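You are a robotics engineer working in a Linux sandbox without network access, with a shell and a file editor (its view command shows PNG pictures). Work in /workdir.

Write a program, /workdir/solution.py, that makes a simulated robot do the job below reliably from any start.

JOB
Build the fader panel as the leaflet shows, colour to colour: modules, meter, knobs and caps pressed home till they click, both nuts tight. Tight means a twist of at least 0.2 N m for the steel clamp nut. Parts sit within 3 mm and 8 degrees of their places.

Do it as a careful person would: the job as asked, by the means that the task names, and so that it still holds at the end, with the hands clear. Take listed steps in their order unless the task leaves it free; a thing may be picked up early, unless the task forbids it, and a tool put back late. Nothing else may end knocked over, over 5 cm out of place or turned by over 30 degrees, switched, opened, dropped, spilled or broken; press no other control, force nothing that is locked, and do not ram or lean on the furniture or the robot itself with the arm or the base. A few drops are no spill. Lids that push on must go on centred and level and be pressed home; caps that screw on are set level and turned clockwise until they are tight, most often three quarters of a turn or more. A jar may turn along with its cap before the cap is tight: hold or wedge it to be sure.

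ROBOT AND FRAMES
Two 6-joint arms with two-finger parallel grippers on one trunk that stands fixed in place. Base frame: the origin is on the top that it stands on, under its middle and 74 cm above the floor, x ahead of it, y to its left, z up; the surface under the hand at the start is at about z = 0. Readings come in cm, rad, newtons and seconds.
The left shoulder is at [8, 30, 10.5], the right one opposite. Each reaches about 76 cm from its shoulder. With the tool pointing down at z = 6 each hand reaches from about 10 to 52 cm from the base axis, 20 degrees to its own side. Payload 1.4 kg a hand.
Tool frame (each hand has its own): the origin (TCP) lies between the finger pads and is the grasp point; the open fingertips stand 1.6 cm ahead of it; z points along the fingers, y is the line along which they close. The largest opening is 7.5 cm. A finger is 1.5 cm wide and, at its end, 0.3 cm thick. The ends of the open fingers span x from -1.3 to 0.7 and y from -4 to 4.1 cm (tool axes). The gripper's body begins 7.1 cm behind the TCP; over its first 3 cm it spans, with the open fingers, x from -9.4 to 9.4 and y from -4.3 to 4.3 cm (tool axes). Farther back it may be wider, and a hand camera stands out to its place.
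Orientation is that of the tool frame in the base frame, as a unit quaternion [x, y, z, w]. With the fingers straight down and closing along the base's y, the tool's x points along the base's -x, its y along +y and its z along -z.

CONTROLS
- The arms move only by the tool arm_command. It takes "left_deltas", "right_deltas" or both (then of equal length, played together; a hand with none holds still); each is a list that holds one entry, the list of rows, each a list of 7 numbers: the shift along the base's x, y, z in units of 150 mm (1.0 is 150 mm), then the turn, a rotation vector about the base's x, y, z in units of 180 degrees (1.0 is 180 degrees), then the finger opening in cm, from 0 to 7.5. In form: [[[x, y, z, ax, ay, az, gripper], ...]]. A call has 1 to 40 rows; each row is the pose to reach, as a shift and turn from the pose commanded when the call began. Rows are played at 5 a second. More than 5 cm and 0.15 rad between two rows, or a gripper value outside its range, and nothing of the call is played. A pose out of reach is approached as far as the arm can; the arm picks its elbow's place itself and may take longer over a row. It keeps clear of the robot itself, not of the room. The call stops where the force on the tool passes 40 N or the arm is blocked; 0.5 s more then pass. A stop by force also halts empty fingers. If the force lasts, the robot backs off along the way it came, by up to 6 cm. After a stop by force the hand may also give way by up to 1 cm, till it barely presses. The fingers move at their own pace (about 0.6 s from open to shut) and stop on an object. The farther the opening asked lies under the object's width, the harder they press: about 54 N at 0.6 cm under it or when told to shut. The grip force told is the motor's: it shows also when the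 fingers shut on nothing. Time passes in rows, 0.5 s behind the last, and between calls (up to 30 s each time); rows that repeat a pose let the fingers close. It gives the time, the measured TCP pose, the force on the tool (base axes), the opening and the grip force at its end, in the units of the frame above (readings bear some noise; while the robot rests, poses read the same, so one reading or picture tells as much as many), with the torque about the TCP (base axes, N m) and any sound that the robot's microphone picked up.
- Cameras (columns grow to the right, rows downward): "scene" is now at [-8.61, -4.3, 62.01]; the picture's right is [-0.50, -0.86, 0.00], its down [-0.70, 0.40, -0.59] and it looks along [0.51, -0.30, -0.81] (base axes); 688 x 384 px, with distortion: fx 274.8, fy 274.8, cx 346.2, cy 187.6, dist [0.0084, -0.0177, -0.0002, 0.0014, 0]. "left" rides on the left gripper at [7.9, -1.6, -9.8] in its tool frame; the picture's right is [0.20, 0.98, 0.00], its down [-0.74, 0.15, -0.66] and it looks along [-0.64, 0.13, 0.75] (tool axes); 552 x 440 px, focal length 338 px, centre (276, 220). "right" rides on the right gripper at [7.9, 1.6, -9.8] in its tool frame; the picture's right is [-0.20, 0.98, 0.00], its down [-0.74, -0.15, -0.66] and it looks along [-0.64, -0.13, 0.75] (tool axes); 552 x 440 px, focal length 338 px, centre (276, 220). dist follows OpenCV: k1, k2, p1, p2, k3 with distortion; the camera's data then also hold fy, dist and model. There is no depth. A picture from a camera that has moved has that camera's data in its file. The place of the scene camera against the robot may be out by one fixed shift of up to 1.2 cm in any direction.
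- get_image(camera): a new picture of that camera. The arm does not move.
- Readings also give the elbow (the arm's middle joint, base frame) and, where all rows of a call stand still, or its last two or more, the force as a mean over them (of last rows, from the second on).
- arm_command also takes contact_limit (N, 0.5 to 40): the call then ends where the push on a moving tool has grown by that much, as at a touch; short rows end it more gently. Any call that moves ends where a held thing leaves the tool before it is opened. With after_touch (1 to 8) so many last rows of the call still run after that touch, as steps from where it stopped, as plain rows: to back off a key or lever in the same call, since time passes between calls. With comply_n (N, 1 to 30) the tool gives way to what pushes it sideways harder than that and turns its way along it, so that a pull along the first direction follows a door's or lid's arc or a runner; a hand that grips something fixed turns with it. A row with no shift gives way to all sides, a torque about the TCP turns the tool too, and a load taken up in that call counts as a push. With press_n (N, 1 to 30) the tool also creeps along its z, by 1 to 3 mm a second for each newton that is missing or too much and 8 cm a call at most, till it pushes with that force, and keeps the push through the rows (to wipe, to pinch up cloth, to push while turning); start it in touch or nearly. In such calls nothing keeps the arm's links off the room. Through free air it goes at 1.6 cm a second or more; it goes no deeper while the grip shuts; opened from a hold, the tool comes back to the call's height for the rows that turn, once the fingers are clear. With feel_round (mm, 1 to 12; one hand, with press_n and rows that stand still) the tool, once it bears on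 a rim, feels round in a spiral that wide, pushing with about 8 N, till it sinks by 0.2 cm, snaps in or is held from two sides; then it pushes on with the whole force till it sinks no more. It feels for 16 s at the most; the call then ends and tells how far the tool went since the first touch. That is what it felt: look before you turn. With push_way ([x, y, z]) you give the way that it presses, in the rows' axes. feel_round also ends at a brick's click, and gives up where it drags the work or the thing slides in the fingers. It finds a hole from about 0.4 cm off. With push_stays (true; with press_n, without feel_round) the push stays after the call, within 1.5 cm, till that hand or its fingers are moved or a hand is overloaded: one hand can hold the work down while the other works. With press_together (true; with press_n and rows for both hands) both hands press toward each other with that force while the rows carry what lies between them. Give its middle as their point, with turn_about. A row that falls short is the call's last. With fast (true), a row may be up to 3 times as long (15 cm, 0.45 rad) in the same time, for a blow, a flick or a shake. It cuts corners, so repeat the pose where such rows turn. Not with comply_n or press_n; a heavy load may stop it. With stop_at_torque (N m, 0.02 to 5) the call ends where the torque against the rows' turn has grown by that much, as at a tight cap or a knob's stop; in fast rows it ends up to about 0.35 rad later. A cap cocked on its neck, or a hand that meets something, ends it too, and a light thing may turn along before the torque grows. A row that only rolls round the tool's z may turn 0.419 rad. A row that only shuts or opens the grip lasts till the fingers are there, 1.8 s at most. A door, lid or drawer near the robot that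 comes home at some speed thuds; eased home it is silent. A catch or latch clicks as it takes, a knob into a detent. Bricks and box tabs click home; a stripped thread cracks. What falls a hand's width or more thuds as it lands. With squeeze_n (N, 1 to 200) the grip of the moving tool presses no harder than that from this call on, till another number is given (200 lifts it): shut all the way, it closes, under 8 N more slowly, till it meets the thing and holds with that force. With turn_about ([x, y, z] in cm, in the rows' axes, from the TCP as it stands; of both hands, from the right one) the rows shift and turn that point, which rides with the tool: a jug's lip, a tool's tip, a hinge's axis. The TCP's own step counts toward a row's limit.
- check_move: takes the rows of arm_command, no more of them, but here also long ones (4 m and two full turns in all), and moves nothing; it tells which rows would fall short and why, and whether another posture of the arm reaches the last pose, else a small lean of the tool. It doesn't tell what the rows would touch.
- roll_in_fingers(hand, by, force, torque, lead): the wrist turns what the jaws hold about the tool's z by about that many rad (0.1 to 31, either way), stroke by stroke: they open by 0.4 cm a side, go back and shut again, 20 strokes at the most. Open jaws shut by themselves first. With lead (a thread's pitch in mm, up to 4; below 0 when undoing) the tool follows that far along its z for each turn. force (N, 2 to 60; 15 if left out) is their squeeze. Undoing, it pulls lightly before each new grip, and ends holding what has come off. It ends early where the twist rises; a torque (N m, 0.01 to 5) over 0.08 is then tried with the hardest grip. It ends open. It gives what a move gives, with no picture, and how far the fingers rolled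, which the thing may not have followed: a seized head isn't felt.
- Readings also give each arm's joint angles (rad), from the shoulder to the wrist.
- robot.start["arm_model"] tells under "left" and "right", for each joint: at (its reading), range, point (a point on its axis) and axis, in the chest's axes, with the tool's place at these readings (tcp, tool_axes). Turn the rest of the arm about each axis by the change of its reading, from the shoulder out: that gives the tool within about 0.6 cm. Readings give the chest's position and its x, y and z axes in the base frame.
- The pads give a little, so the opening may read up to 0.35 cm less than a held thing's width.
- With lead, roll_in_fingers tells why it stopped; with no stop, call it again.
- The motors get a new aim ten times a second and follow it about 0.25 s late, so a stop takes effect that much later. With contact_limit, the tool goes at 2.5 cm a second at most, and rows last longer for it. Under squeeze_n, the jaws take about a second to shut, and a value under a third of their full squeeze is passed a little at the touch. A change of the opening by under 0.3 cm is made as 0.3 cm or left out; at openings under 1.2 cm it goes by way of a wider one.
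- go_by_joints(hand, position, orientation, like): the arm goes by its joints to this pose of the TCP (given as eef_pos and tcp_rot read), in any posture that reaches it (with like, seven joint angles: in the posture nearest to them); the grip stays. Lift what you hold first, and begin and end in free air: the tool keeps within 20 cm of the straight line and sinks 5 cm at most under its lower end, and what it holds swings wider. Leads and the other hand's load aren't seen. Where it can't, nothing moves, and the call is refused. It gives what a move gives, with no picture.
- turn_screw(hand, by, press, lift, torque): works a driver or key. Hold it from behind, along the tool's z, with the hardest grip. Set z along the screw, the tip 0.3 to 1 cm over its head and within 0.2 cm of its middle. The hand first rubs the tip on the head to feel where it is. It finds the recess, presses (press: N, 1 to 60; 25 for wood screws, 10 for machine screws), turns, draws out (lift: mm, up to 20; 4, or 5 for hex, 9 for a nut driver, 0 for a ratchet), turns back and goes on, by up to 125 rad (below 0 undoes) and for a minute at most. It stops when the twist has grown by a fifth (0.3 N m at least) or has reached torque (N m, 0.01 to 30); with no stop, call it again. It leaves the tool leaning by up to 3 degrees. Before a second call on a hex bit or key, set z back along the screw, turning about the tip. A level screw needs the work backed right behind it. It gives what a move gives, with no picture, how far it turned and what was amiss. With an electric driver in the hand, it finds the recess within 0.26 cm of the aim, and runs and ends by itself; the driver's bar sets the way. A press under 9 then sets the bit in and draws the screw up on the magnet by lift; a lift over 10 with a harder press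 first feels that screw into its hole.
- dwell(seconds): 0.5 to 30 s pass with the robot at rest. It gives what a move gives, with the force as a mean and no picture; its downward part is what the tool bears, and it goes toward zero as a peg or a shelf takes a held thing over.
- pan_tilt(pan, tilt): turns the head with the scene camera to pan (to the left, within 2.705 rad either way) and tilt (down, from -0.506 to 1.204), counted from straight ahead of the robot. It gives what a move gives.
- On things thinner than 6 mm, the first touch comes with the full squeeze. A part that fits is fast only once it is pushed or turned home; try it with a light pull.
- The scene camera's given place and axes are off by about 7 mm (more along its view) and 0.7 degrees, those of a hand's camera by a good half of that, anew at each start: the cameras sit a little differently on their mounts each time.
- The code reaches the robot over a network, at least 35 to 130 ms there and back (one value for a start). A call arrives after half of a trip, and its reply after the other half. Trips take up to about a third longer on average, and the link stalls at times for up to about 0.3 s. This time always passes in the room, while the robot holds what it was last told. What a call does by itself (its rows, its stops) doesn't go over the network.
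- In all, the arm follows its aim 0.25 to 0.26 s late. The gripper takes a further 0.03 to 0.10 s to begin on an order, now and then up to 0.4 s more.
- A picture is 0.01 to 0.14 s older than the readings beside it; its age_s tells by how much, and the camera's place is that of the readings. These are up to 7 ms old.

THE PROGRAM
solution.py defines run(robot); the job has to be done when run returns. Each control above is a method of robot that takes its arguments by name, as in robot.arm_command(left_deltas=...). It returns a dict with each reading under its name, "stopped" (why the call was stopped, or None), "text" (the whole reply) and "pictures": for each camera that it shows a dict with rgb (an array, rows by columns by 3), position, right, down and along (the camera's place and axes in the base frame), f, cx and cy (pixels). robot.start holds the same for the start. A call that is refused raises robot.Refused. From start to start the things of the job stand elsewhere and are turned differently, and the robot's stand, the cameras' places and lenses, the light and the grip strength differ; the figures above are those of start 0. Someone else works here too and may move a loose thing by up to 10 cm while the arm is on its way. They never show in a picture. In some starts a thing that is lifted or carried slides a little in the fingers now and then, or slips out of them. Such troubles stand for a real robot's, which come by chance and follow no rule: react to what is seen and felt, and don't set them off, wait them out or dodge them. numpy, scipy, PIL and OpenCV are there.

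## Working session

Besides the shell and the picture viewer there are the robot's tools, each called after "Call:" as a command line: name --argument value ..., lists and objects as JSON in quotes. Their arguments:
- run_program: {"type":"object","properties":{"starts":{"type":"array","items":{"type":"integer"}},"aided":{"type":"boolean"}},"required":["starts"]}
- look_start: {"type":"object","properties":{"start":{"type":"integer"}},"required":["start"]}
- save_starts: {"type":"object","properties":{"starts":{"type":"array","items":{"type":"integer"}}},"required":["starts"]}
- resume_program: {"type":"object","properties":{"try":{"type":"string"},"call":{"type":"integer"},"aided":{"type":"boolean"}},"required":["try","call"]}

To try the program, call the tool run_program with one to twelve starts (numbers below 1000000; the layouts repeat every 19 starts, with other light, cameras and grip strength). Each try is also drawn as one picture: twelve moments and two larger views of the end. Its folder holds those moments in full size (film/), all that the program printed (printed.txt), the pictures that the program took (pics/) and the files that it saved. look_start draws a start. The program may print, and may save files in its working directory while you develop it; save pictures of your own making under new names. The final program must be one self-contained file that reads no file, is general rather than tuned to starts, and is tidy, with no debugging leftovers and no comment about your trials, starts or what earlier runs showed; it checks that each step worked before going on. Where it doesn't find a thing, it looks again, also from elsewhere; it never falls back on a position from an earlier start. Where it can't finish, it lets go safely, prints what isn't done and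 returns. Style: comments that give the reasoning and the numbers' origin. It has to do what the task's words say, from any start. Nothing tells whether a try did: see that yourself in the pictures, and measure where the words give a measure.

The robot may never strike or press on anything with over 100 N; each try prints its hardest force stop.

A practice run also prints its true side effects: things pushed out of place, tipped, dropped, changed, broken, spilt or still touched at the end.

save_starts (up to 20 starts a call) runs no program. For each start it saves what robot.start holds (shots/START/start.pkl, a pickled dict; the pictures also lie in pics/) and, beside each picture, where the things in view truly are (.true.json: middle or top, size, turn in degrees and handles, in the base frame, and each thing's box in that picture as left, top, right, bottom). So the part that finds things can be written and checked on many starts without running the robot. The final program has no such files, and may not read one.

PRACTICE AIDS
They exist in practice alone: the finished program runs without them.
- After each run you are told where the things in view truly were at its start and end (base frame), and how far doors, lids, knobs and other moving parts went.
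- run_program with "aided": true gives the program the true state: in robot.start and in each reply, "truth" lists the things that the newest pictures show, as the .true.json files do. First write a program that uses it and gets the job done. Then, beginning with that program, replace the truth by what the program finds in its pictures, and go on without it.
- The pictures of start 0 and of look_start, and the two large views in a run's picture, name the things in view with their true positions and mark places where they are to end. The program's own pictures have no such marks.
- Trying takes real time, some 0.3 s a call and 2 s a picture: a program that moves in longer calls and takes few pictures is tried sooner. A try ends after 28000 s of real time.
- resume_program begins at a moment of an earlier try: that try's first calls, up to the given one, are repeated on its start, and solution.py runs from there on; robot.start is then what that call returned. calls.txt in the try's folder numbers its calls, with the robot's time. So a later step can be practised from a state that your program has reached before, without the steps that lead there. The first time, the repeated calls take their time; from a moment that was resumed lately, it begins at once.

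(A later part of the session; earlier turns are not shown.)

```bash
cd /workdir && cat src/h_look.py
```

```text
from g_grasp import *
from base import say  # DEV

# ---------------------------------------------------------------------------
# Getting about and looking round.
# ---------------------------------------------------------------------------


class Trouble(Exception):
    """A step went wrong in a way that a new try may mend."""


class Load:
    """A thing in the fingers. hold is its pose in the tool's frame, and origin the move that took it.

    One camera tells its distance only by its size, to a millimetre or two; farther is the
    correction along the line of sight that contacts at known heights have shown.
    """

    def __init__(self, thing, hold, origin, farther):
        self.thing, self.origin, self.width, self.farther = thing, origin, origin.width, farther
        # The pads centre it and turn its nearest axis along the way they close.
        across = hold[1, :3]
        k = np.argmax(np.abs(across))
        R = hold[:3, :3] if thing.kind.turns == 24 and k < 2 else (
            rotation(np.cross(hold[:3, k] * np.sign(across[k]), EY)) @ hold[:3, :3])
        self.point = min((grip[0] for grip in thing.kind.grips), key=lambda p: np.linalg.norm(apply(hold, p)))
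        self.hold = pose(apply(hold, self.point) * (1, 0, 1) - R @ self.point, R)
        self.gripped = self.seen = self.hold
        self.expect(self.hold, (0.25, 0.04, 0.15), (0.7, 2.5, 0.7))
        self.clearest = 0.8  # the best support that its fits have had

    def scatter_of(self, hold, shift, degrees):
        return spread(pose(apply(hold, self.point)), shift, np.array(degrees) * DEG)

    def expect(self, hold, shift, degrees):
        self.usual, self.scatter = hold, self.scatter_of(hold, shift, degrees)

    @property
    def points(self):
        return apply(self.hold, self.thing.kind.points)

    @property
    def firm(self):
        """Whether it still sits between the pads about as it was gripped."""
        slid = (apply(self.hold, self.point) - apply(self.gripped, self.point))[2]
        return slid < 0.45 and angle_between(self.hold[:3, 2], self.gripped[:3, 2]) < 15 * DEG

    def see(self, picture, mount, pressing):
        """Measures the hold. False if the thing isn't seen in the fingers."""
        back, first = inverse(mount), self.seen is self.gripped
        sight = unit(apply(back @ self.seen, self.point))

        def fitted(hold, scatter, tries):
            return best_fit(picture, self.thing.shape, back @ hold, carried(back, scatter), (), tries, self.clearest - 0.1)

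        def moved(fit):
            # Only a shift across the view counts: a thing's apparent size changes with the light.
            return np.linalg.norm(np.cross(apply(fit.T, self.point), sight)) > (0.35 if first else 0.14)

        fit = plain = fitted(self.usual, self.scatter, 2)
        if moved(fit) or fit.support < self.clearest - 0.1:
            # One camera can't tell a slide from a shift across its view, but things slide downwards.
            down = unit(-(picture.camera @ back)[2, :3] * (1, 0, 1))
            scatter = self.scatter_of(self.seen, (0.08 + 0.07 * first, 0.04, 0.08), (1, 3, 1))
            scatter[:3, :3] += 0.25 * np.outer(down, down)
            slid = fitted(shifted(self.seen, 0.3 * down), scatter, 5)
            if moved(slid) and slid.support > fit.support + (-0.05 if moved(fit) else 0.1):
                fit = slid
        # A touch may have swung it about the line between the pads. But while it is
        # pressed into its place, that place hides some of its edges.
        pivot, least = pose(apply(self.seen, self.point)), (10 if self.thing.kind.small else 2) * DEG
        for angle in (0, 20, -20, 40, -40, 60, -60, 80, -80):
            if fit.support < self.clearest - (0.45 if pressing else 0.3):
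                hold = pivot @ turn(angle * DEG * EY) @ inverse(pivot) @ self.seen
                swung = fitted(hold, self.scatter_of(hold, (0.4, 0.05, 0.3), (2, 9, 2)), 2)
                if swung.support > fit.support + 0.13 and angle_between(swung.T[:3, 2], plain.T[:3, 2]) > least:
                    fit = swung
        self.support = fit.support  # DEV
        if fit.support < (0.5 if moved(fit) else 0.4):
            return False
        self.seen, self.clearest = mount @ fit.T, max(self.clearest, fit.support)
        self.hold = mount @ shifted(fit.T, self.farther * sight)
        if fit is not plain:
            self.expect(self.seen, (0.15, 0.04, 0.12), (0.7, 2.5, 0.7))
            say('   refit', round(plain.support, 2))  # DEV
        return True

    def turn_over(self):
        """Notes that a nut is the other way up than was thought."""
        self.gripped = self.seen = self.hold = self.hold @ NUT_OVER
        self.expect(self.hold, (0.15, 0.04, 0.15), (0.7, 2.5, 0.7))

    def touches(self, picture, T, height):
        """Learns from a picture that showed it at T while it bore on something of known height."""
        sight = unit(apply(T, self.point) - picture.camera[:3, 3])
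        self.farther = float(np.clip(self.farther + 0.8 * (height - T[2, 3]) / sight[2], -0.3, 0.3))


class Scout:
    """Both arms, the bench, and all that it takes to know where things are."""

    # Half a module's length round each thing may be in the way after someone has moved it,
    # so long ways keep above the tallest of them.
    CLUTTER = box_solid((-100, -150, 0), (150, 150, MAT + 4.2))

    def __init__(self, robot):
        self.robot = robot
        self.arms = [Arm(robot, hand) for hand in ("left", "right")]
        self.random = np.random.default_rng(0)
        self.bench, self.planner, self.views = None, None, {}
        self.shunned = []  # places of parts for which no way was found

    # -- Moving ---------------------------------------------------------------

    def surroundings(self, arm):
        """The solids in an arm's way, and those that it keeps out of on long ways."""
        other = next(a for a in self.arms if a is not arm)
        studs = box_solid((-10.2, -17.2, 0), (10.2, 11.2, STUD_TOP)).moved(self.bench.console)
        return self.bench.room + self.bench.solids() + arm_solids(other), [self.CLUTTER, studs]

    def obstacles(self, arm):
        return Obstacles(sum(self.surroundings(arm), []))

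    def verify(self, arm):
        """Raises Trouble if the last move was stopped or the load has gone."""
        if arm.load and arm.opening < arm.load.width - 0.6:
            self.lose(arm)
        if arm.reply["stopped"]:
            raise Trouble(f"the {arm.hand} arm was stopped: {arm.reply['stopped']}")

    def lose(self, arm):
        thing, arm.load = arm.load.thing, None
        below = arm.tool[:3, 3] * (1, 1, 0) + MAT * EZ
        if min(solid.clearance(below + EZ) for solid in self.bench.frame.solids) < 2:
            below[2] = PANEL
        self.bench.last_seen[thing.kind, thing.colour] = below
        self.bench.leads.append((below, thing.colour or thing.kind))
        raise Trouble(f"the {thing} has left the fingers")

    def travel(self, arm, q, opening=None):
        """Takes an arm to joint readings by a free way, after the other one has made room."""
        for other in self.arms:
            if other is not arm and not other.parked:
                self.park(other)
        self.drive(arm, q, arm.grip if opening is None else opening)

    def drive(self, arm, q, opening):
        # A way that was barred is tried again higher up.
        for least in (0, 2, 4):
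            legs = plan_way(arm, q, opening, *self.surroundings(arm), least)
            if legs is None:
                raise Trouble(f"no free way for the {arm.hand} arm")
            arm.parked = False
            if opening > arm.opening and legs[0] and guard_room(arm.chain, arm.here, opening) < 2:
                # There is no room to open the fingers before the hand has risen.
                arm.cruise(legs[:1])
                self.verify(arm)
                legs = legs[1:]
            arm.grip = opening
            arm.cruise(legs)
            self.verify(arm)
            if np.abs(arm.q - q).max() < 0.07:
                return
            say('  fell short', arm.q - q)  # DEV
        raise Trouble(f"the {arm.hand} arm doesn't get there")

    def glide(self, arm, *goals, free=True):
        """Moves the tool along straight lines."""
        path, origin = [], arm.tool
        for goal in goals:
            part, origin = arm.line(goal, origin=origin), goal
            if part is None:
                raise Trouble(f"beyond the {arm.hand} arm's reach")
            path += part
        arm.follow(path, free=free)
        self.verify(arm)

    def rise(self, arm, height, way=EZ):
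        arm.follow([raised(arm, arm.here, h, way) for h in np.linspace(0, height, int(height) + 2)[1:]])
        self.verify(arm)

    def park(self, arm):
        """Folds an arm high on its own side, as far out as the wall allows."""
        outward, obstacles = np.sign(arm.chain.foot[1]) * arm.chain.sign[0], self.obstacles(arm)
        for heading in (50, 35, 20, 5):
            q = np.array([outward * heading * DEG, -0.11, 1.87, 1.38, np.pi / 2, 0])
            if obstacles.room(arm, q, OPEN) >= 3:
                break
        self.drive(arm, q, arm.grip)
        arm.parked = True

    # -- Taking pictures ------------------------------------------------------

    def look(self, arm, pressing=False):
        """A picture of the hand's camera, placed by the console where that is in view."""
        model, bench = arm.model, self.bench
        model.drift = np.eye(4)
        picture = arm.picture()
        if arm.load:
            picture.shows_load = arm.load.see(picture, model.mount, pressing)
            picture.blockers += [s.moved(inverse(model.mount) @ arm.load.hold) for s in arm.load.thing.shape.solids]
        T, covariance = model.prior(picture.state, bench.console)
        if pressing:
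            # The joints give behind their encoders.
            covariance = covariance + spread(inverse(model.mount), 0.35, 1.0 * DEG)
        screens = [solid.moved(inverse(picture.camera)) for thing in bench.loose() for solid in thing.solids]
        fit = best_fit(picture, bench.built, T, covariance, screens, tries=6 if len(model.sightings) < 8 else 2)
        sound = not pressing and fit.support > 0.6
        if fit.support < 0.62 and fit.count > 100 and len(model.sightings) >= 8:
            # Now and then the joints come to rest a centimetre off their readings.
            wide = best_fit(picture, bench.built, T, covariance + spread(inverse(model.mount), 0.7, 1.3 * DEG), screens, tries=3)
            if wide.support > fit.support + 0.12:
                fit, sound = wide, False
                say('   wide')  # DEV
        picture.anchored = fit.support > (0.6 if len(model.sightings) < 8 else 0.5) and fit.count > 60
        if picture.anchored:
            miss = gap(picture.camera @ inverse(model.mount), bench.console @ inverse(model.mount @ fit.T))  # DEV
            say('   look', arm.hand, round(fit.support, 2), fit.count, round(fit.strain, 1), miss[:3], miss[3:] / DEG, *(('load', round(arm.load.support, 2), apply(arm.load.hold, arm.load.point), gap(arm.load.usual, arm.load.hold)[3:] / DEG) if arm.load else ()))  # DEV
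            if sound and (fit.strain < 7 or len(model.sightings) < 12):
                model.learn(picture.state, bench.console, fit)
            picture.camera = bench.console @ inverse(fit.T)
            model.drift = picture.camera @ inverse(arm.tool @ model.mount)
        else:  # DEV
            say('   look', arm.hand, 'free', round(fit.support, 2), fit.count, *(('load', round(arm.load.support, 2), apply(arm.load.hold, arm.load.point), gap(arm.load.usual, arm.load.hold)[3:] / DEG) if arm.load else ()))  # DEV
        return picture

    def study(self, arm):
        picture = self.look(arm)
        self.bench.notice(picture)
        return picture

    def locate_console(self):
        """Finds the console with the scene camera, turning the head if it has to."""
        data, (pan, tilt) = self.robot.start["pictures"]["scene"], self.robot.start["head pan, tilt"]
        for turn_by in (0, 0, 0.4, -0.4, 0.8):
            picture = Picture(data)
            console = find_console(picture)
            if console is not None:
                self.bench = Bench(console, find_leaflet(picture, console))
                self.planner = Planner(self.bench, self.arms)
                return
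            self.robot.pan_tilt(pan=pan + turn_by, tilt=tilt)
            data = self.robot.get_image(camera="scene")["pictures"]["scene"]
        raise Trouble("the console isn't in sight")

    def aimed_at(self, arm, point, distances, count):
        """Random readings with which the camera looks at a point from such a distance; the sight lines."""
        yaw, tilt, distance = self.random.uniform((-np.pi, -0.25, distances[0]), (np.pi, 0.5, distances[1]), (count, 3)).T
        R = Rotation.from_euler("ZY", np.c_[yaw, -tilt]).as_matrix() @ DOWN
        sight = R @ arm.model.mount[:3, 2] * distance[:, None]
        q = arm.model.rough_readings(pose(point - sight - R @ arm.model.mount[:3, 3], R))
        good = arm.chain.leeway(q) > 0.07
        return q[good], sight[good]

    def see_fingers(self, arm):
        """The fingers show how the camera sits on the hand."""
        picture = arm.picture()
        picture.blockers = []
        fit = best_fit(picture, finger_shape(arm.hand, arm.opening), *arm.model.prior(None, np.eye(4)))
        say('   fingers', arm.opening, round(fit.support, 2))  # DEV
        if fit.support > 0.5:
            arm.model.learn(None, np.eye(4), fit)

    def calibrate(self, arm):
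        """Looks at the console from the postures that tell most about the arm's errors."""
        console, model, obstacles = self.bench.console, arm.model, self.obstacles(arm)
        self.see_fingers(arm)
        views = []
        for distances in ((19, 30), (25, 45)):
            if len(views) < 30:
                readings, sights = self.aimed_at(arm, apply(console, (0, -2, DECK)), distances, 300)
                views += [(q, np.linalg.norm(sight)) for q, sight in zip(readings[:70], sights)
                          if obstacles.room(arm, q, OPEN) > 1.5]

        def gain(view):
            q, distance = view
            _, J, scatter = model.expect((q, np.sign(q - arm.q)), console)
            learnt = np.linalg.slogdet(np.eye(6) + np.linalg.solve(scatter * (distance / 20) ** 2, J @ model.covariance @ J.T))[1]
            # The first view is a plain one that shows the whole console.
            return learnt - (3 * abs(q[5]) + abs(distance - 27) if not done else 0)

        done = 0
        for _ in range(min(12, len(views))):
            q, _ = views.pop(int(np.argmax([gain(view) for view in views])))
            try:
                self.travel(arm, q, (OPEN, 5, 3, 1.8, OPEN)[done])
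            except Trouble:
                continue
            if self.look(arm).anchored:
                model.drift, done = np.eye(4), done + 1
                if done == 5:
                    say('calibrated', arm.hand, gap(model.design, model.mount)[:3], model.value[:6] / DEG, model.value[6:9])  # DEV
                    return
                if done > 1:
                    self.see_fingers(arm)
        raise Trouble(f"the {arm.hand} camera doesn't find the console")

    def overviews(self, arm):
        """Postures high over the table, each with the cells of the bench's grid that it shows well."""
        if arm not in self.views:
            cells, obstacles, lens = self.bench.cells, self.obstacles(arm), arm.picture()
            screens, views = self.bench.room[2:] + self.bench.frame.solids, []
            # The hand points down, more or less, at any heading and roll.
            for q in self.random.uniform([-1.8, -0.4, 0.8, 0.9, 1.0, -1.95], [1.8, 0.7, 2.1, 1.48, 2.15, 1.95], (1200, 6)):
                T = arm.model.tool(q)
                if len(views) < 350 and 9 < T[2, 3] < 30 and T[2, 2] < -0.6 and obstacles.room(arm, q, OPEN) > 2:
                    lens.camera = T @ arm.model.mount
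                    sight = cells - lens.camera[:3, 3]
                    distance = np.linalg.norm(sight, axis=1)
                    shown = (distance < 43) & (-sight[:, 2] > 0.6 * distance) & lens.inside(lens.pixel(cells), 18)
                    shown[shown] = lens.shows(cells[shown], screens, 0.5)
                    views.append((q, shown))
            self.views[arm] = views
        return self.views[arm]

    def sweep(self, arm, interest, least, until=lambda: False):
        """Takes the overviews that show most of the interesting cells, whose interest then fades."""
        views = self.overviews(arm)
        for _ in range(10):
            worth = [interest @ shown - 2 * np.abs(q - arm.q).max() for q, shown in views]
            q, shown = views[int(np.argmax(worth))]
            if until() or (interest * (interest > 0.2)) @ shown < least:
                return
            del views[int(np.argmax(worth))]
            try:
                self.travel(arm, q, OPEN)
            except Trouble:
                continue
            self.study(arm)
            interest[shown] *= 0.1

    def survey(self):
        self.locate_console()
        bench = self.bench
        for arm in self.arms:
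            self.park(arm)
        interest = np.ones(len(bench.cells))
        for arm in self.arms:
            self.calibrate(arm)
            # Each arm's errors tell a little about where the robot truly stands against the console.
            base = sum(a.model.value[Calibration.FOOT][:2] for a in self.arms) * 0.4
            bench.room = room_solids(bench.console, bench.leaflet, flat_pose(*base, 0))
            share = np.where(bench.cells[:, 1] * arm.chain.foot[1] > 0, 1, 0.15 if arm is self.arms[0] else 1)
            mine = interest * share
            self.sweep(arm, mine, 5)
            interest = mine / share
        say('survey', [(str(t), t.middle.round(1).tolist(), round(t.doubt, 2)) for t in bench.things])  # DEV

    def inspect(self, point, earlier=()):
        return self.study(self.view(point, earlier))

    def view(self, point, earlier=()):
        """Brings a camera near a point, on another side than the earlier pictures were. Returns its arm."""
        options = []
        for arm in self.arms:
            readings, sights = self.aimed_at(arm, point, (16, 34), 600)
            costs = 0.25 * np.linalg.norm(sights, axis=1) + 0.3 * np.abs(readings - arm.q).max(axis=1) + arm.parked
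            costs += 15 * arm.chain.overbend(readings)
            for picture in earlier:
                costs += 6 * np.maximum(unit(sights) @ unit(point - picture.camera[:3, 3]) - 0.6, 0)
            options += [(cost, arm, q, sight) for cost, q, sight in zip(costs, readings, sights)]
        screens = Obstacles(self.bench.room[1:] + [s for s in self.bench.solids() if s.clearance(point) > 0.7])
        obstacles = {arm: self.obstacles(arm) for arm in self.arms}
        for _, arm, q, sight in sorted(options, key=lambda option: option[0])[:200]:
            line = point + 0.5 * EZ - np.linspace(0.05, 0.8, 25)[:, None] * sight
            if screens.clearance(line) > 0.3 and obstacles[arm].room(arm, q, OPEN) > 0.5:
                self.travel(arm, q, OPEN)
                return arm
        raise Trouble("no view of that place")

    def find(self, kind, colour, home):
        """A loose part of this kind. One that couldn't be taken is only chosen again if there is no other."""
        bench = self.bench

        def known():
            return [thing for thing in bench.all_of(kind, colour) if not thing.seated
                    and all(np.linalg.norm(thing.middle - point) > 2 for point in self.shunned)]

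        bench.missed, tried = (kind, colour, home), []
        for round_ in range(3):
            if not known():
                self.follow_signs(kind, colour, known, tried)
            if not known():
                self.comb(None if round_ else bench.last_seen.get((kind, colour)), known)
                self.shunned = self.shunned if known() else []
        self.follow_signs(kind, colour, known, tried)
        bench.missed = None
        if not known():
            raise Trouble(f"the {colour + ' ' if colour else ''}{kind.name} is nowhere to be seen")
        return known()[0]

    def follow_signs(self, kind, colour, until, tried):
        """Looks closely, from up to three sides, at the places where there are signs of a part."""
        bench, last = self.bench, self.bench.last_seen.get((kind, colour))

        def earlier(point):
            return [picture for place, picture in tried if np.linalg.norm(point - place) < 3]

        for _ in range(12):
            # A cap of that colour may have been taken for another kind.
            signs = [(t.middle, t.views) for t in bench.loose() if t.kind in CAPS and t.colour == colour
                     and kind in CAPS and (not t.sure or t.doubt > 0.3 or len(bench.all_of(t.kind, colour)) > 1)]
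            signs = [(point, []) for point, what in bench.leads[::-1] if what in (kind, colour or kind)
                     and all(np.linalg.norm((point - t.middle)[:2]) > 2 for t in bench.loose())] + signs
            signs = [sign for sign in signs if len(earlier(sign[0])) < 3]
            if until() or not signs:
                return
            point, views = min(signs, key=lambda sign: len(earlier(sign[0])) + (
                0 if last is None else min(1.5, np.linalg.norm(sign[0] - last) / 10)))
            say(' inspect', point)  # DEV
            try:
                tried.append((point, self.inspect(point, views + [picture for picture in earlier(point) if picture])))
            except Trouble:
                tried += [(point, None)] * 2

    def comb(self, last, until):
        """Looks all over the bench, or round the place where a part was last seen."""
        cells = self.bench.cells
        # Who moves a thing leaves it within 10 cm.
        interest = np.ones(len(cells)) if last is None else 3.0 * (np.linalg.norm((cells - last)[:, :2], axis=1) < 14)
        say(' sweep', last)  # DEV
        middle = np.average(cells, axis=0, weights=interest + 1e-9)
        for arm in sorted(self.arms, key=lambda a: np.linalg.norm(middle - a.chain.foot)):
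            self.sweep(arm, interest, 4, until)
```

```bash
cd /workdir && cat src/i_hands.py; cat dev/drive.py; cat dev/t_replay.py
```

```text
from h_look import *

# ---------------------------------------------------------------------------
# Taking parts and laying them down.
# ---------------------------------------------------------------------------


class Hands(Scout):
    HOVER = 3.0  # the hand leaves straight upward by this much

    def __init__(self, robot):
        super().__init__(robot)
        self.farther = {}  # for each hand and kind, the corrections of the parts that went home

    def approach(self, kind, colour, home):
        """Brings a hand over a part, until the look from there confirms the plan."""
        arm, picture, second_looks = None, None, 0
        for attempt in range(9):
            thing = self.find(kind, colour, home)
            move = self.planner.plan(thing, home)
            say(' plan', thing, thing.middle, round(np.degrees(np.arccos(np.clip(thing.pose[2, 2], -1, 1)))), round(thing.doubt, 2), thing.sure, move and (move.arm.hand, move.direct, round(move.cost, 1), round(np.degrees(np.arccos(-move.pick[2, 2]))), move.opening))  # DEV
            fresh = picture in thing.views[:1]
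            if move is None and second_looks > 2:
                break
            if move is None or fresh and not thing.sure and second_looks < 2:
                arm, picture, second_looks = None, self.inspect(thing.middle, thing.views), second_looks + 1
                continue
            shift, twist = np.linalg.norm(gap(move.arm.tool, move.arm.model.tool(move.hover)).reshape(2, 3), axis=1)
            there = arm is move.arm and shift < 1.5 and twist < 0.35
            if there and fresh:
                return thing, move
            if there:
                self.planner.failed.append(move)
                arm = None
                continue
            # If each look changes the plan, the same arm's last one has to do.
            settled = fresh and arm is move.arm and attempt >= 5
            arm = move.arm
            try:
                self.travel(arm, move.hover, move.opening)
            except Trouble:
                self.planner.failed += [move, move]
                raise
            if settled:
                return thing, move
            picture = self.study(arm)
        self.shunned.append(thing.middle)
        raise Trouble(f"no sure way to take the {thing}")

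    def take(self, kind, colour, home):
        thing, move = self.approach(kind, colour, home)
        arm = move.arm
        arm.grip = move.opening
        self.glide(arm, shifted(move.pick, -2.0 * move.down), move.pick)
        arm.settle(move.pick, (0.15, 0.15, 0.1), 1.5 * DEG, tries=3)
        say(' at pick', gap(move.pick, arm.tool)[:3], arm.force)  # DEV
        self.bench.forget(thing)
        if np.linalg.norm(gap(move.pick, arm.tool)[:3]) < 0.5:
            hold = inverse(arm.tool) @ move.held
            arm.set_grip(0, squeeze_n=200)
            say(' gripped', arm.opening, move.width)  # DEV
            # The pads give by about a millimetre.
            if abs(arm.opening - move.width + 0.08) < 0.3:
                arm.load = Load(thing, hold, move, np.median(self.farther.get((arm.hand, kind), [0.0])))
                self.rise(arm, self.HOVER, -move.down)
                self.watch(arm)
                return arm
        self.let_go(arm, move.opening, -move.down)
        self.planner.failed.append(move)
        self.bench.leads.append((thing.middle, colour or kind))
        raise Trouble(f"the fingers didn't get the {thing} as planned")

    def watch(self, arm, pressing=False):
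        """A look that has to show the load in the fingers."""
        self.verify(arm)
        picture = self.look(arm, pressing)
        if not picture.shows_load:
            raise Trouble(f"the {arm.load.thing} isn't seen in the fingers")
        return picture

    def let_go(self, arm, opening, way=EZ):
        arm.load = None
        arm.relax()
        arm.set_grip(opening)
        self.rise(arm, self.HOVER, way)

    def lay_down(self, arm, home):
        """Lays the load on a free place, turned as far upright as the hand can."""
        load = arm.load
        for _ in range(4):
            found = self.planner.set_down(arm, load.thing, inverse(load.hold), load.width, home)
            if found is None:
                break
            T = found[1] @ load.hold
            self.travel(arm, raised(arm, arm.model.readings(found[1]), self.HOVER))
            self.study(arm)
            moved = np.linalg.norm(gap(T, found[1] @ load.hold).reshape(2, 3), axis=1) > (0.4, 0.1)
            points = apply(T, load.thing.kind.points)
            if not moved.any() and Obstacles(self.bench.solids()).clearance(points) > 0.8:
                say(' lay down at', apply(T, load.thing.kind.middle), round(np.degrees(np.arccos(np.clip(T[2, 2], -1, 1)))), round(found[0], 1))  # DEV
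                return self.release_at(arm, T @ inverse(load.hold), self.bench.ground(points).max())
        self.put_back(arm)

    def put_back(self, arm):
        """Returns the load to where it was taken from."""
        load, move = arm.load, arm.load.origin
        self.travel(arm, move.hover)
        sunk = load.thing.level - apply(move.pick, load.points)[:, 2].min()
        say(' put back', sunk)  # DEV
        self.release_at(arm, shifted(move.pick, max(sunk, 0) * EZ), load.thing.level, -move.down)

    def release_at(self, arm, goal, level, way=EZ):
        load = arm.load
        T = goal @ load.hold
        # Commanded 2 mm too deep, the soft arm sets it down with about 2 N.
        self.glide(arm, shifted(goal, 1.5 * way), shifted(goal, -0.2 * EZ), free=False)
        self.let_go(arm, load.width + RELEASE + 0.6, way)
        self.bench.things.append(fallen(load.thing, T, level))
        self.study(arm)

    def free_hands(self, home):
        """After trouble: gets whatever is held safely out of the fingers."""
        for arm in self.arms:
            for way in (lambda: self.lay_down(arm, home), lambda: self.put_back(arm), lambda: self.put_back(arm)):
                if arm.load:
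                    try:
                        way()
                    except Trouble as trouble:
                        say('TROUBLE in freeing', trouble)  # DEV
                        continue
import sys; sys.path[:0]=['/workdir/dev','/workdir/src']
from j_job import *
import base, pickle, traceback, json, copyreg, os
np.set_printoptions(precision=2,suppress=True,linewidth=200,legacy='1.25')
def extra(r): return [l for l in r['text'].split('\n') if not l.startswith(('left_','right_','left joints','right joints','chest','head ','time','stops so far','stopped in'))]
KINDS={k.name:k for k in (MODULE,METER,BAR,NUT,KNOB,FADER,KEY)}
class P(pickle.Pickler):
    def persistent_id(s,o):
        if isinstance(o,Kind): return ('kind',o.name)
        if isinstance(o,Rec): return ('robot',)
        if isinstance(o,Picture): return ('pic',o.camera)
        if isinstance(o,(Shape,Fit)): return ('none',)
class U(pickle.Unpickler):
    def find_class(s,m,n): return super().find_class('j_job' if m=='i_job' else m,n)
    def persistent_load(s,p): return KINDS[p[1]] if p[0]=='kind' else s.robot if p[0]=='robot' else None
def load_snap(path,R=None):
    u=U(open(path,'rb')); u.robot=R; job=u.load(); B=job.bench; B.frame=CONSOLE.moved(B.console)
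    for t in B.things: t.shape=t.kind.shapes[t.colour]; t.views=[]
    for t in B.things:
        if t.seated and t.kind is not NUT: t.pose[2,3]=t.kind.seat
    B.rebuild()
    if not hasattr(B,'leaflet'): B.leaflet=(-30,20)
    if not hasattr(job.planner,'failed'): job.planner.failed=[]
    for s in getattr(job,'nuts',[]): s.turns=getattr(s,'turns',0)
    for a in job.arms:
        if a.load: a.load.thing.shape=a.load.thing.kind.shapes[a.load.thing.colour]
    if not hasattr(job,'done'):
        job.farther={}; job.nuts=[]; job.tight=False; job.done=set()
        for a in job.arms: a.clicks=0; del a.model.sightings[12:]
        for st in STEPS:
            for p in st:
                if any(t.seated and t.kind is p[0] and t.colour==p[1] for t in B.things): job.done.add(p)
    return job
class Rec:
    def __init__(s,robot,n=0): s.r=robot; s.start=robot.start; s.Refused=robot.Refused; s.n=n; s.truth={}; s.t=0; base.REC=s
    def snapshot(s,job,name):
        keep=[a.reply for a in job.arms]
        for a in job.arms: a.reply={k:v for k,v in a.reply.items() if k!='pictures'}
        with open(f'snap_{s.n}.pkl','wb') as f: P(f).dump(job)
        say('=====',name,'cpu',round(time.process_time()))
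        if name==open('/workdir/dev/stop.txt').read().strip(): raise Trouble('dev stop')
    def __getattr__(s,name):
        f=getattr(s.r,name)
        def g(**kw):
            s.n+=1; r=f(**kw); s.t=r.get('time_s',s.t)
            for t in r.get('truth') or []: s.truth[t['name']]=t
            if name not in('get_image','check_move') and (extra(r) or r['stopped']): say('   !',name,r['stopped'],extra(r))
            return r
        return g
_look=Scout.look
def look(self,arm,*a,**k):
    p=_look(self,arm,*a,**k)
    with open('looks.pkl','ab') as f: pickle.dump(dict(n=self.robot.n,hand=arm.hand,camera=p.camera,mount=arm.model.mount,opening=arm.opening,anchored=p.anchored,console=self.bench.console,q=arm.q,force=arm.force,
        load=arm.load and (arm.load.thing.kind.name,arm.load.thing.colour,arm.load.hold,arm.load.usual),things=[(t.kind.name,t.colour,t.pose,t.seated,t.doubt) for t in self.bench.things]),f)
    return p
Scout.look=look
_cmd=Arm.command
def command(self,aims,free=True,**o):
    rec=dict(n=self.robot.n,hand=self.hand,aim0=self.aim.copy(),q0=self.q.copy(),side0=self.side.copy(),aims=np.array(aims),free=free,known=self.aim_known,leads=self.leads.copy(),t0=self.robot.t,o=o)
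    r=_cmd(self,aims,free,**o); rec.update(q1=self.q.copy(),t1=self.robot.t,force=self.force,tau=self.chain.weight_torque(self.q),stopped=r['stopped'])
    with open('moves.pkl','ab') as f: pickle.dump(rec,f)
    return r
Arm.command=command
def run(robot):
    R=Rec(robot)
    if robot.start['time_s']<1: job=Job(R)
    else:
        run,n,*rest=open('/workdir/dev/resume.txt').read().split(); R.n=int(n); job=load_snap(f'/workdir/runs/{run}/snap_{n}.pkl',R)
        if rest:
            import importlib; Job.work=importlib.import_module(rest[0]).experiment
    try:
        try: job.work()
        except Trouble as t: say('STOPPED',t,traceback.format_exc()); print('STOPPED',t)
        job.withdraw()
        say('UNDONE',job.undone(),'cpu',round(time.process_time())); print('UNDONE',job.undone())
    except Exception: say(traceback.format_exc()); print(traceback.format_exc()[-600:])
"""t_replay.py RUN a b [kind colour] : replays notice() on logged pictures"""
from nutdata import *
import time
run,a,b=sys.argv[1],int(sys.argv[2]),int(sys.argv[3]); kind=KINDS[sys.argv[4]] if len(sys.argv)>4 else NUT; colour=sys.argv[5] if len(sys.argv)>5 else None
L=LK(run); B=None; last=None
for n in sorted(L):
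    l=L[n]
    if not a<=n<=b or l['load']: continue
    p=picture(run,n,l); p.l=l
    if B is None:
        B=bench_of(p); B.things=[t for t in B.things if t.seated or not (t.kind is kind and t.colour==colour)]; B.rebuild()
        B.room=room_solids(B.console,(-25.3,19.3))
    have=[t for t in B.all_of(kind,colour) if not t.seated]
    x,y=next((s[2:] for st in STEPS for s in st[::-1] if s[0] is kind and s[1]==colour))
    B.missed=None if have or a==0 else (kind,colour,B.console@flat_pose(x,y,kind.seat))
    t0=time.time(); B.notice(p)
    txt=' | '.join('%s tilt %3.0f yaw %4.0f d%.2f %s v%d%s'%(t.middle.round(1),np.degrees(np.arccos(np.clip(t.pose[2,2],-1,1))),np.degrees(np.arctan2(t.pose[1,2],t.pose[0,2])),t.doubt,'sure' if t.sure else '?',len(t.views),'*%d'%np.linalg.norm(t.middle-p.camera[:3,3]) if p in t.views[:1] else '') for t in B.all_of(kind,colour) if not t.seated)
    if txt!=last: print(n,'%.1fs'%(time.time()-t0),txt,'leads',len(B.leads))
    last=txt
print('leads',[(p.round().astype(int).tolist()[:2]) for p,w in B.leads if w in (kind,colour or kind)])
```

```bash
cd /workdir && cat src/j_job.py
```

```text
from i_hands import *

# ---------------------------------------------------------------------------
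# Putting the parts in.
# ---------------------------------------------------------------------------


class Fitter(Hands):
    # Where a part is aimed at each try, in units of its play: later tries search round the best guess.
    SEARCH = [np.zeros(3)] * 4 + [(1 + k / 8) * rotation(2.4 * k * EZ)[0] for k in range(12)]
    PRESSES = (13, 20, 27, 33)  # N: push fits take up to about 25, and a call stops at 40

    def aim(self, arm, T):
        """Brings the load just above T, by the pictures. Returns its height over it."""
        load, kind = arm.load, arm.load.thing.kind
        reach = np.abs(kind.feet).max(axis=0) + 1e-6
        # A small part may lean a little, which leaves the last corrections to the wrist with its shorter lever.
        twist = np.minimum(np.array([0.1 / reach[1], 0.1 / reach[0], 0.7 * kind.play / reach.max()]),
                           (2.0 if kind.small else 1.3) * DEG)
        for attempt in range(8):
            self.watch(arm)
            if not load.firm:
                raise Trouble(f"the {load.thing} has shifted in the fingers")
            point = load.hold[:3, 3]
            height = (arm.tool @ load.hold)[2, 3] - T[2, 3]
            landing = arm.model.tool(arm.lowered(arm.here, point, height)) @ load.hold
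            miss = max(np.linalg.norm((apply(landing, kind.feet) - apply(T, kind.feet))[:, :2], axis=1).max() / kind.play,
                       np.abs(gap(T, landing)[3:5] / twist[:2]).max() / 1.8)
            say('  aim', round(miss, 1), round(height, 2), gap(T, landing)[:2], gap(T, landing)[3:] / DEG)  # DEV
            # The joints stick and slip by about a millimetre, so the wish for precision is eased by and by.
            if 0.1 < height < 1.0 and miss < 1 + 0.15 * attempt or attempt == 7:
                return height
            q = arm.reaches(T @ inverse(load.hold), 0.015)
            if q is None:
                raise Trouble(f"the {load.thing} sits too badly in the fingers")
            goal = arm.model.tool(arm.lowered(q, point, -np.clip(height, 0.45, 0.65)))
            if np.linalg.norm(gap(arm.tool, goal)[:3]) > 1.0:
                self.glide(arm, goal)
            arm.settle(goal, (0.8 * kind.play, 0.8 * kind.play, 0.3), twist, point, tries=4)

    def gauge(self, arm):
        """The picture and pose of a load that bears on something, and the height of its highest foot."""
        drift = arm.model.drift
        picture = self.watch(arm, pressing=True)
        T, arm.model.drift = arm.tool @ arm.load.hold, drift
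        return picture, T, apply(T, arm.load.thing.kind.feet)[:, 2].max()

    def push(self, arm, T, force):
        """Pushes the load, which is about at T, straight down."""
        q = arm.model.readings(T @ inverse(arm.load.hold))
        arm.command([arm.pushing(arm.here if q is None else q, arm.load.hold[:3, 3], force)], free=False)

    def enter(self, arm, brim, height):
        """Lowers the load on its recess or post. False if it stays on top."""
        load, kind = arm.load, arm.load.thing.kind
        # Commanded 7 mm past the brim, the arm presses with about 5 N if the part doesn't go in.
        arm.follow([arm.lowered(arm.here, load.hold[:3, 3], share * (height + 0.7)) for share in (0.5, 1)], free=False)
        picture, T, top = self.gauge(arm)
        say(' ## dip', kind.name, gap(brim, T)[:3], round(top - kind.brim, 2), gap(brim, T)[3:] / DEG, arm.force, round(load.farther, 2))  # DEV
        if kind.small and top > kind.brim - 0.25 and np.linalg.norm(gap(brim, T)[:2]) < 2 * kind.play:
            self.push(arm, brim, 12)
            picture, T, top = self.gauge(arm)
            say(' ## firm', kind.name, gap(brim, T)[:3], round(top - kind.brim, 2), gap(brim, T)[3:] / DEG, arm.force)  # DEV
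        if top < kind.brim - 0.25:
            return True
        if kind.small and picture.anchored:
            load.touches(picture, T, kind.brim)
        return False

    def slide_home(self, arm, target, clicks):
        """Takes a load that has entered all the way down. False if it sticks or doesn't click."""
        load, kind = arm.load, arm.load.thing.kind
        end = shifted(target, THREAD * EZ) if kind is NUT else target
        if kind not in CAPS:
            arm.follow(arm.line(shifted(end, -0.15 * EZ) @ inverse(load.hold), 0.6) or [arm.here], free=False)
            self.push(arm, end, 4)
            _, T, top = self.gauge(arm)
            say(' ## slid', kind.name, gap(end, T)[:3], round(top - end[2, 3], 2), gap(end, T)[3:] / DEG, arm.force)  # DEV
            # The catch of a push fit begins 2 mm above its seat.
            if top > end[2, 3] + {BAR: 0.3, NUT: 0.45}.get(kind, 0.6):
                return False
            if kind is NUT and top < end[2, 3] - 0.33:
                # Only when it is upside down does it slide past the start of the thread.
                self.rise(arm, self.HOVER)
                load.turn_over()
                raise Trouble("the nut is upside down")
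        if kind not in (BAR, NUT):
            for force in self.PRESSES:
                if arm.clicks == clicks and not arm.reply["stopped"]:
                    self.push(arm, target, force)
                    say('  press', force, arm.force)  # DEV
            if not arm.aim_known:
                arm.relax()
            self.push(arm, target, 1)
            picture, T, top = self.gauge(arm)
            say(' ## home', kind.name, arm.hand, gap(target, T)[:3], round(top - kind.seat, 2), gap(target, T)[3:] / DEG, 'cam', picture.camera[:3, :3].T @ gap(target, T)[:3], round(load.farther, 2))  # DEV
            if arm.clicks == clicks or top > kind.seat + 0.35:
                return False
            if kind.small and picture.anchored:
                load.touches(picture, T, kind.seat)
                self.farther.setdefault((arm.hand, kind), []).append(load.farther)
        return True

    def put_in(self, arm, target):
        load = arm.load
        thing, kind = load.thing, load.thing.kind
        brim = shifted(target, (kind.brim - kind.seat) * EZ)
        self.travel(arm, raised(arm, arm.model.readings(brim @ inverse(load.hold)), 1.6))
        obstacles, stuck = self.planner.obstacles(), 0
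        for offset in self.SEARCH:
            height = self.aim(arm, shifted(brim, kind.play * offset))
            if stuck == 3 or not obstacles.admit(shifted(target, 0.3 * EZ) @ inverse(load.hold), arm.opening + 0.4, 0):
                break
            above, clicks = arm.lowered(arm.here, load.hold[:3, 3], height - 0.55), arm.clicks
            if self.enter(arm, brim, height):
                if self.slide_home(arm, target, clicks):
                    self.let_go(arm, load.width + RELEASE)
                    return self.confirm(arm, thing, shifted(target, THREAD * EZ) if kind is NUT else target)
                stuck += 1
                arm.follow(arm.line(arm.model.tool(above), 0.6) or [above], free=False)
            else:
                arm.follow([above], free=False)
        raise Trouble(f"the {thing} doesn't go in")

    def confirm(self, arm, thing, target):
        """Checks that a part has stayed in its place after the fingers have left."""
        bench = self.bench
        for again in (False, True):
            if again:
                arm = self.view(apply(target, thing.kind.mark), [picture])
            picture = self.look(arm)
            T = inverse(picture.camera) @ target
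            fit = best_fit(picture, thing.shape, T, spread(T, (0.05, 0.05, 0.2), 1.0 * DEG), bench.screens(picture), tries=2)
            miss = gap(target, picture.camera @ fit.T)
            say(' confirm', thing, round(fit.support, 2), fit.count, miss[:3], miss[3:] / DEG)  # DEV
            if fit.support > 0.4 and np.abs(miss[:3]).max() < 0.35:
                bench.seat(thing, target)
                return thing
        bench.leads.append((apply(target, thing.kind.middle), thing.colour or thing.kind))
        raise Trouble(f"the {thing} hasn't stayed in its place")


# ---------------------------------------------------------------------------
# The nuts.
# ---------------------------------------------------------------------------

THREAD = 0.6  # a nut slides down its stud until it is this far above the bar
PITCH = 0.1  # and then sinks by this much with each turn


class Screwing:
    """A nut on its stud, and the stroke with which an arm turns it: tool poses, clockwise round its axis."""

    STEPS = 48  # to a full turn
    PAD = np.array([0.05, 0, 1.0])  # the point between the pads that is on the nut's axis
    WIDE = 4.6  # the opening that clears the nut on the quick way back
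    # N m as read. The joints' friction adds up to 0.1 to the 0.2 that is asked for; the grip slips at 0.8.
    SNUG, TIGHT = 0.28, 0.48

    def __init__(self, job, nut, arm):
        self.job, self.nut, self.heights, self.turns = job, nut, [THREAD], 0.0
        self.seat = pose((*nut.pose[:2, 3], NUT.seat), nut.pose[:3, :3])
        obstacles, best = job.planner.obstacles(nut), -np.inf
        for other, pitch in itertools.product(job.arms, PITCHES[2:-2]):
            R = turned(tool_pose(np.zeros(3), 0, pitch)[:3, :3], self.STEPS)[::-1]
            # The fingertips pass 4 mm over the bar.
            poses = pose(self.seat[:3, 3] + 0.88 * EZ - R @ self.PAD, R)
            readings = other.model.rough_readings(poses)
            good = other.chain.leeway(readings) > 0.07
            good[good] = [obstacles.room(other, q, self.WIDE) > 0.1 for q in readings[good]]
            runs = np.cumprod([np.roll(good, -k) for k in range(self.STEPS)], axis=0).sum(axis=0)
            merit = runs.max() - abs(pitch) / (4 * DEG) + 4 * (other is arm)
            if runs.max() > 4 and merit > best:
                best, self.arm, self.poses = merit, other, np.roll(poses, -np.argmax(runs), axis=0)[:runs.max()]
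        if best == -np.inf:
            raise Trouble("there is no room to turn the nut")
        say(' ring', self.arm.hand, len(self.poses), round(np.degrees(np.arccos(-self.poses[0][2, 2]))))  # DEV

    @property
    def height(self):
        """Over the bar. One picture tells it to a millimetre, so the last five are carried on by the turns."""
        return float(np.median(self.heights[-5:]))

    def path(self, steps, depth=0.0):
        """The readings at these steps of the stroke, which may be fractions."""
        # The last picture's correction holds for one roll of the hand only.
        self.arm.model.drift = np.eye(4)
        poses = [pose(self.seat[:3, 3]) @ turn(-2 * np.pi * step / self.STEPS * EZ)
                 @ shifted(self.poses[0], -self.seat[:3, 3] - depth * EZ) for step in steps]
        return [self.arm.chain.within(self.arm.model.readings(T), 0.04) for T in poses]

    def take_hold(self, force):
        """Brings the open fingers to the stroke's beginning, measures the nut's height and grips it."""
        arm, job = self.arm, self.job
        if np.linalg.norm(apply(arm.tool, self.PAD) - self.seat[:3, 3] - EZ) > 1.5:
            q = self.path([0])[0]
            job.travel(arm, raised(arm, q, job.HOVER), self.WIDE)
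            arm.follow([raised(arm, q, height) for height in (2.4, 1.8, 1.2, 0.6)] + [q])
            job.verify(arm)
        else:
            arm.set_grip(self.WIDE)
            step = np.argmax(np.einsum("nij,ij->n", self.poses[:, :3, :3], arm.tool[:3, :3]))
            arm.follow(self.path(np.linspace(step, 0, step // 3 + 2)[1:]), free=False, fast=True)
            job.verify(arm)
            arm.rest()
        picture = job.look(arm)
        T = inverse(picture.camera) @ self.nut.pose
        fit = best_fit(picture, self.nut.shape, T, spread(T, (0.04, 0.04, 0.25), 1 * DEG), tries=2)
        if fit.support > 0.5 and picture.anchored:
            self.heights.append((picture.camera @ fit.T)[2, 3] - NUT.seat)
        say('  nut', round(fit.support, 2), round(self.heights[-1], 2), round(self.height, 2), apply(arm.model.mount @ fit.T, (0, 0, 0.75)))  # DEV
        job.bench.seat(self.nut, shifted(self.seat, max(self.height, 0) * EZ))
        arm.settle(self.poses[0], (0.3, 0.3, 0.2), 4 * DEG, self.PAD, tries=2)
        arm.set_grip(0, squeeze_n=force)
        if abs(arm.opening - 2.45) > 0.35:
            raise Trouble("the fingers aren't on the nut")

    def turn(self, first, last, depth=0.0, **options):
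        """Turns the gripped nut from one step to another. Returns the clockwise twist that it then bears."""
        arm = self.arm
        rows = int(np.ceil(abs(last - first) / (3 if options.get("fast") else 1)))
        arm.follow(self.path(np.linspace(first, last, rows + 1)[1:], depth), free=False, **options)
        say('  turn', round(last, 1), arm.reply[arm.hand + '_wrist_torque'], arm.force, arm.opening)  # DEV
        self.job.verify(arm)
        turns = (last - first) / self.STEPS
        self.heights, self.turns = [height - PITCH * turns for height in self.heights], self.turns + turns
        return arm.reply[arm.hand + "_wrist_torque"][2]

    def run_down(self):
        """Spins the nut to two turns above the bar with a light grip, which slips before it can strain the thread."""
        for _ in range(9 * self.STEPS // len(self.poses)):
            # Once the thread has taken, the count of turns is a second guard against going too far.
            if self.height < 0.25 or self.height < 0.42 and self.turns > 4.4:
                return
            self.take_hold(12)
            # While the thread has yet to take, the nut is turned slowly and pushed down with about 3 N.
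            starting = self.height > THREAD - 0.06
            self.turns = min(self.turns, 1.0) if starting else self.turns
            self.turn(0, len(self.poses) - 1, 0.15 * (self.height > THREAD - 0.1), fast=not starting)
        raise Trouble("the nut doesn't go down")

    def tighten(self, limit):
        """Turns the nut with the hardest grip, in steps that get shorter as the twist grows, until it bears limit."""
        for _ in range(6 * self.STEPS // len(self.poses)):
            self.take_hold(200)
            at, step = 0.0, 0.5
            while at + step <= len(self.poses) - 1:
                twist, at = self.turn(at, at + step), at + step
                if twist >= limit:
                    if self.height > 0.32:
                        raise Trouble("the nut jams above the bar")
                    self.heights = [0.0] * 5
                    return
                step = 0.5 if twist > 0.3 else 1 if twist > 0.14 else min(2 * step, 4)
        raise Trouble("the nut doesn't get tight")

    def screw(self, limit=None):
        """Runs the nut down and, given a twist, tightens it; then the hand leaves."""
        for left in (3, 2, 1, 0):
            try:
                self.run_down()
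                if limit:
                    self.tighten(limit)
                return
            except Trouble as trouble:
                say('TROUBLE', trouble)  # DEV
                if not left:
                    raise
            finally:
                self.job.let_go(self.arm, self.WIDE)


# ---------------------------------------------------------------------------
# The job.
# ---------------------------------------------------------------------------


class Job(Fitter):
    def __init__(self, robot):
        super().__init__(robot)
        self.done, self.nuts, self.tight = set(), [], False

    def install(self, kind, colour, home):
        """Fetches a part and puts it in; one that lies badly is first laid down better. False if that fails."""
        troubles = 0
        for _ in range(12):
            try:
                arm = self.take(kind, colour, home)
                target = self.planner.way_home(arm, home) if arm.load.origin.direct and arm.load.firm else None
                if target is None:
                    self.lay_down(arm, home)
                    continue
                thing = self.put_in(arm, target)
            except Trouble as trouble:
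                say('TROUBLE', trouble)  # DEV
                self.free_hands(home)
                troubles += 1
                if troubles == 5:
                    break
                continue
            if kind is NUT:
                self.nuts.append(Screwing(self, thing, arm))
                self.robot.snapshot(self, 'screw')  # DEV
                self.nuts[-1].screw(Screwing.SNUG if len(self.nuts) == 2 else None)
            return True
        return False

    def work(self):
        if self.bench is None:  # DEV
            self.survey()
        for step in STEPS:
            # A part that fails gets another turn after the others of its step.
            for part in step * 2:
                kind, colour, x, y = part
                if part not in self.done:
                    self.robot.snapshot(self, f'{colour} {kind.name}')  # DEV
                    if self.install(kind, colour, self.bench.console @ flat_pose(x, y, kind.seat)):
                        self.done.add(part)
            if not self.done.issuperset(step):
                raise Trouble("the leaflet's next step can't be begun")
            if len(self.nuts) == 2 and not self.tight:
                # Only now that both are down: one nut alone would lever the bar up over the modules' edge.
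                for nut in self.nuts:
                    nut.screw(Screwing.TIGHT)
                self.tight = True

    def withdraw(self):
        """Leaves both hands empty and clear of the work."""
        if self.bench:
            self.free_hands(self.bench.console)
            for arm in self.arms * 2:
                if not arm.parked:
                    with contextlib.suppress(Trouble):
                        self.park(arm)

    def undone(self):
        names = [f"{colour or ''} {kind.name}".strip() for step in STEPS for kind, colour, *place in step
                 if (kind, colour, *place) not in self.done]
        return names + ["tightening the nuts"] * (not self.tight)


def run(robot):
    job = Job(robot)
    try:
        job.work()
    except (Trouble, robot.Refused) as trouble:
        print("Stopped:", trouble)
    finally:
        job.withdraw()
    print("Not done: " + ", ".join(job.undone()) if job.undone() else "The panel is built.")
```

```bash
cd /workdir
ls dev; ls shots | head -50; cat dev/t_console.py; cat dev/nutdata.py
```

```text
__pycache__
armdata.pkl
armfit.py
armfit2.py
ba0.py
ba_b.py
ba_c.py
ba_f.py
ba_m.py
ba_n.py
ba_p.py
ba_s.py
base.py
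build.py
console.pkl
crops.py
data.py
drive.py
ed.py
exp.py
fkres.py
kin.py
kin2.py
m1.py
mont.py
nut_truth.pkl
nutdata.py
probe.py
resume.txt
scene.pkl
show.py
src_029
src_034
src_037
src_042
step.py
step2.py
stop.txt
stub.py
sum.py
survey_exp.py
t_bar.py
t_big.py
t_console.py
t_cramp.py
t_crop.py
t_guard.py
t_guard2.py
t_guard3.py
t_guard4.py
t_guard5.py
t_guard6.py
t_guard7.py
t_hold.py
t_id.py
t_leaf.py
t_leaf2.py
t_m.py
t_moves.py
t_n1.py
t_n2.py
t_n3.py
t_n4.py
t_n5.py
t_n6.py
t_notice.py
t_nut.py
t_nut2.py
t_nut3.py
t_nut4.py
t_nut5.py
t_plan.py
t_replay.py
t_see.py
t_short.py
t_short2.py
t_short3.py
t_short4.py
t_short5.py
t_short6.py
t_short7.py
t_still.py
t_stuck.py
t_stuck2.py
t_wide.py
tools.py
top.py
tri.py
tri2.py
v.py
vb.py
x.py
x1.py
x2.py
x3.py
x4.py
x5.py
x_guard.py
x_j4.py
x_nut.py
x_ring.py
zoom.py
zoomt.py
0
1
10
11
12
13
14
15
16
17
18
2
3
4
5
6
7
8
9
import sys,glob,pickle,json; sys.path[:0]=['/workdir/dev','/workdir/src']
from f_find import *
np.set_printoptions(precision=2,suppress=True)
for d in sorted(glob.glob('/workdir/shots/*'),key=lambda d:int(d.split('/')[-1])):
    s=pickle.load(open(d+'/start.pkl','rb')); t=json.load(open(glob.glob(d+'/pics/*scene.true.json')[0]))
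    t=t if isinstance(t,list) else t['things']
    c=[x for x in t if 'bar' in x['name']][0]['centre']
    t0=time.time(); W=find_console(Picture(s['pictures']['scene']))
    print(d[14:],c,None if W is None else (W[:2,3]-(c[0]-16.5,c[1]),round(yaw_of(W)/DEG,2)),round(time.time()-t0,1))
import sys; sys.path[:0]=['/workdir/dev','/workdir/src']
from v import *
def nut_at(mid,tilt,yaw):
    R=rotation(yaw*DEG*EZ)@rotation(tilt*DEG*EY); return pose(np.array(mid)-R@NUT.middle,R)
# run, first, last call, rough middle
SETS={'rim_board':('041_start24',524,818,(40.15,-37.75,2.27)),
      'corner':('042_start19',0,1430,(48.2,22.75,0.95)),
      'rim_corner':('042_start19',1440,1980,(48.35,22.85,1.27)),
      'rim_board2':('042_start19',1995,2500,(20.97,2.09,2.27)),
      'lean23':('042_start35',0,450,(51.15,-43.35,0.9)),
      'lean48':('042_start35',460,822,(51.05,-43.2,1.1)),
      'over':('040_start24',455,505,(55.5,-34.6,0.65)),
      'up19':('042_start19',0,1031,(41.4,-40.3,1.65)),
      'up35':('042_start35',0,346,(32.7,22.6,1.65))}
@functools.lru_cache(None)
def LK(run): return looks(run)
def views(name,far=45):
    run,a,b,mid=SETS[name]; mid=np.array(mid); out=[]
    for n,l in sorted(LK(run).items()):
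        d=np.linalg.norm(mid-l['camera'][:3,3])
        if not a<=n<=b or d>far or l['load']: continue
        p=picture(run,n,l); B=Bench(l['console'],(-30,25))
        if not B.clear_view(p,mid+0.8*EZ+1.0*B.AROUND): continue
        p.n,p.d,p.l=n,d,l; out.append(p)
    return out
def bench_of(p):
    l=p.l; B=Bench(l['console'],(-30,25))
    for k,c,T,seated,d in l['things']:
        if k=='nut' and not seated: continue
        t=Thing(KINDS[k],c,T); t.seated=seated; B.things.append(t)
    B.balance(p); return B
```

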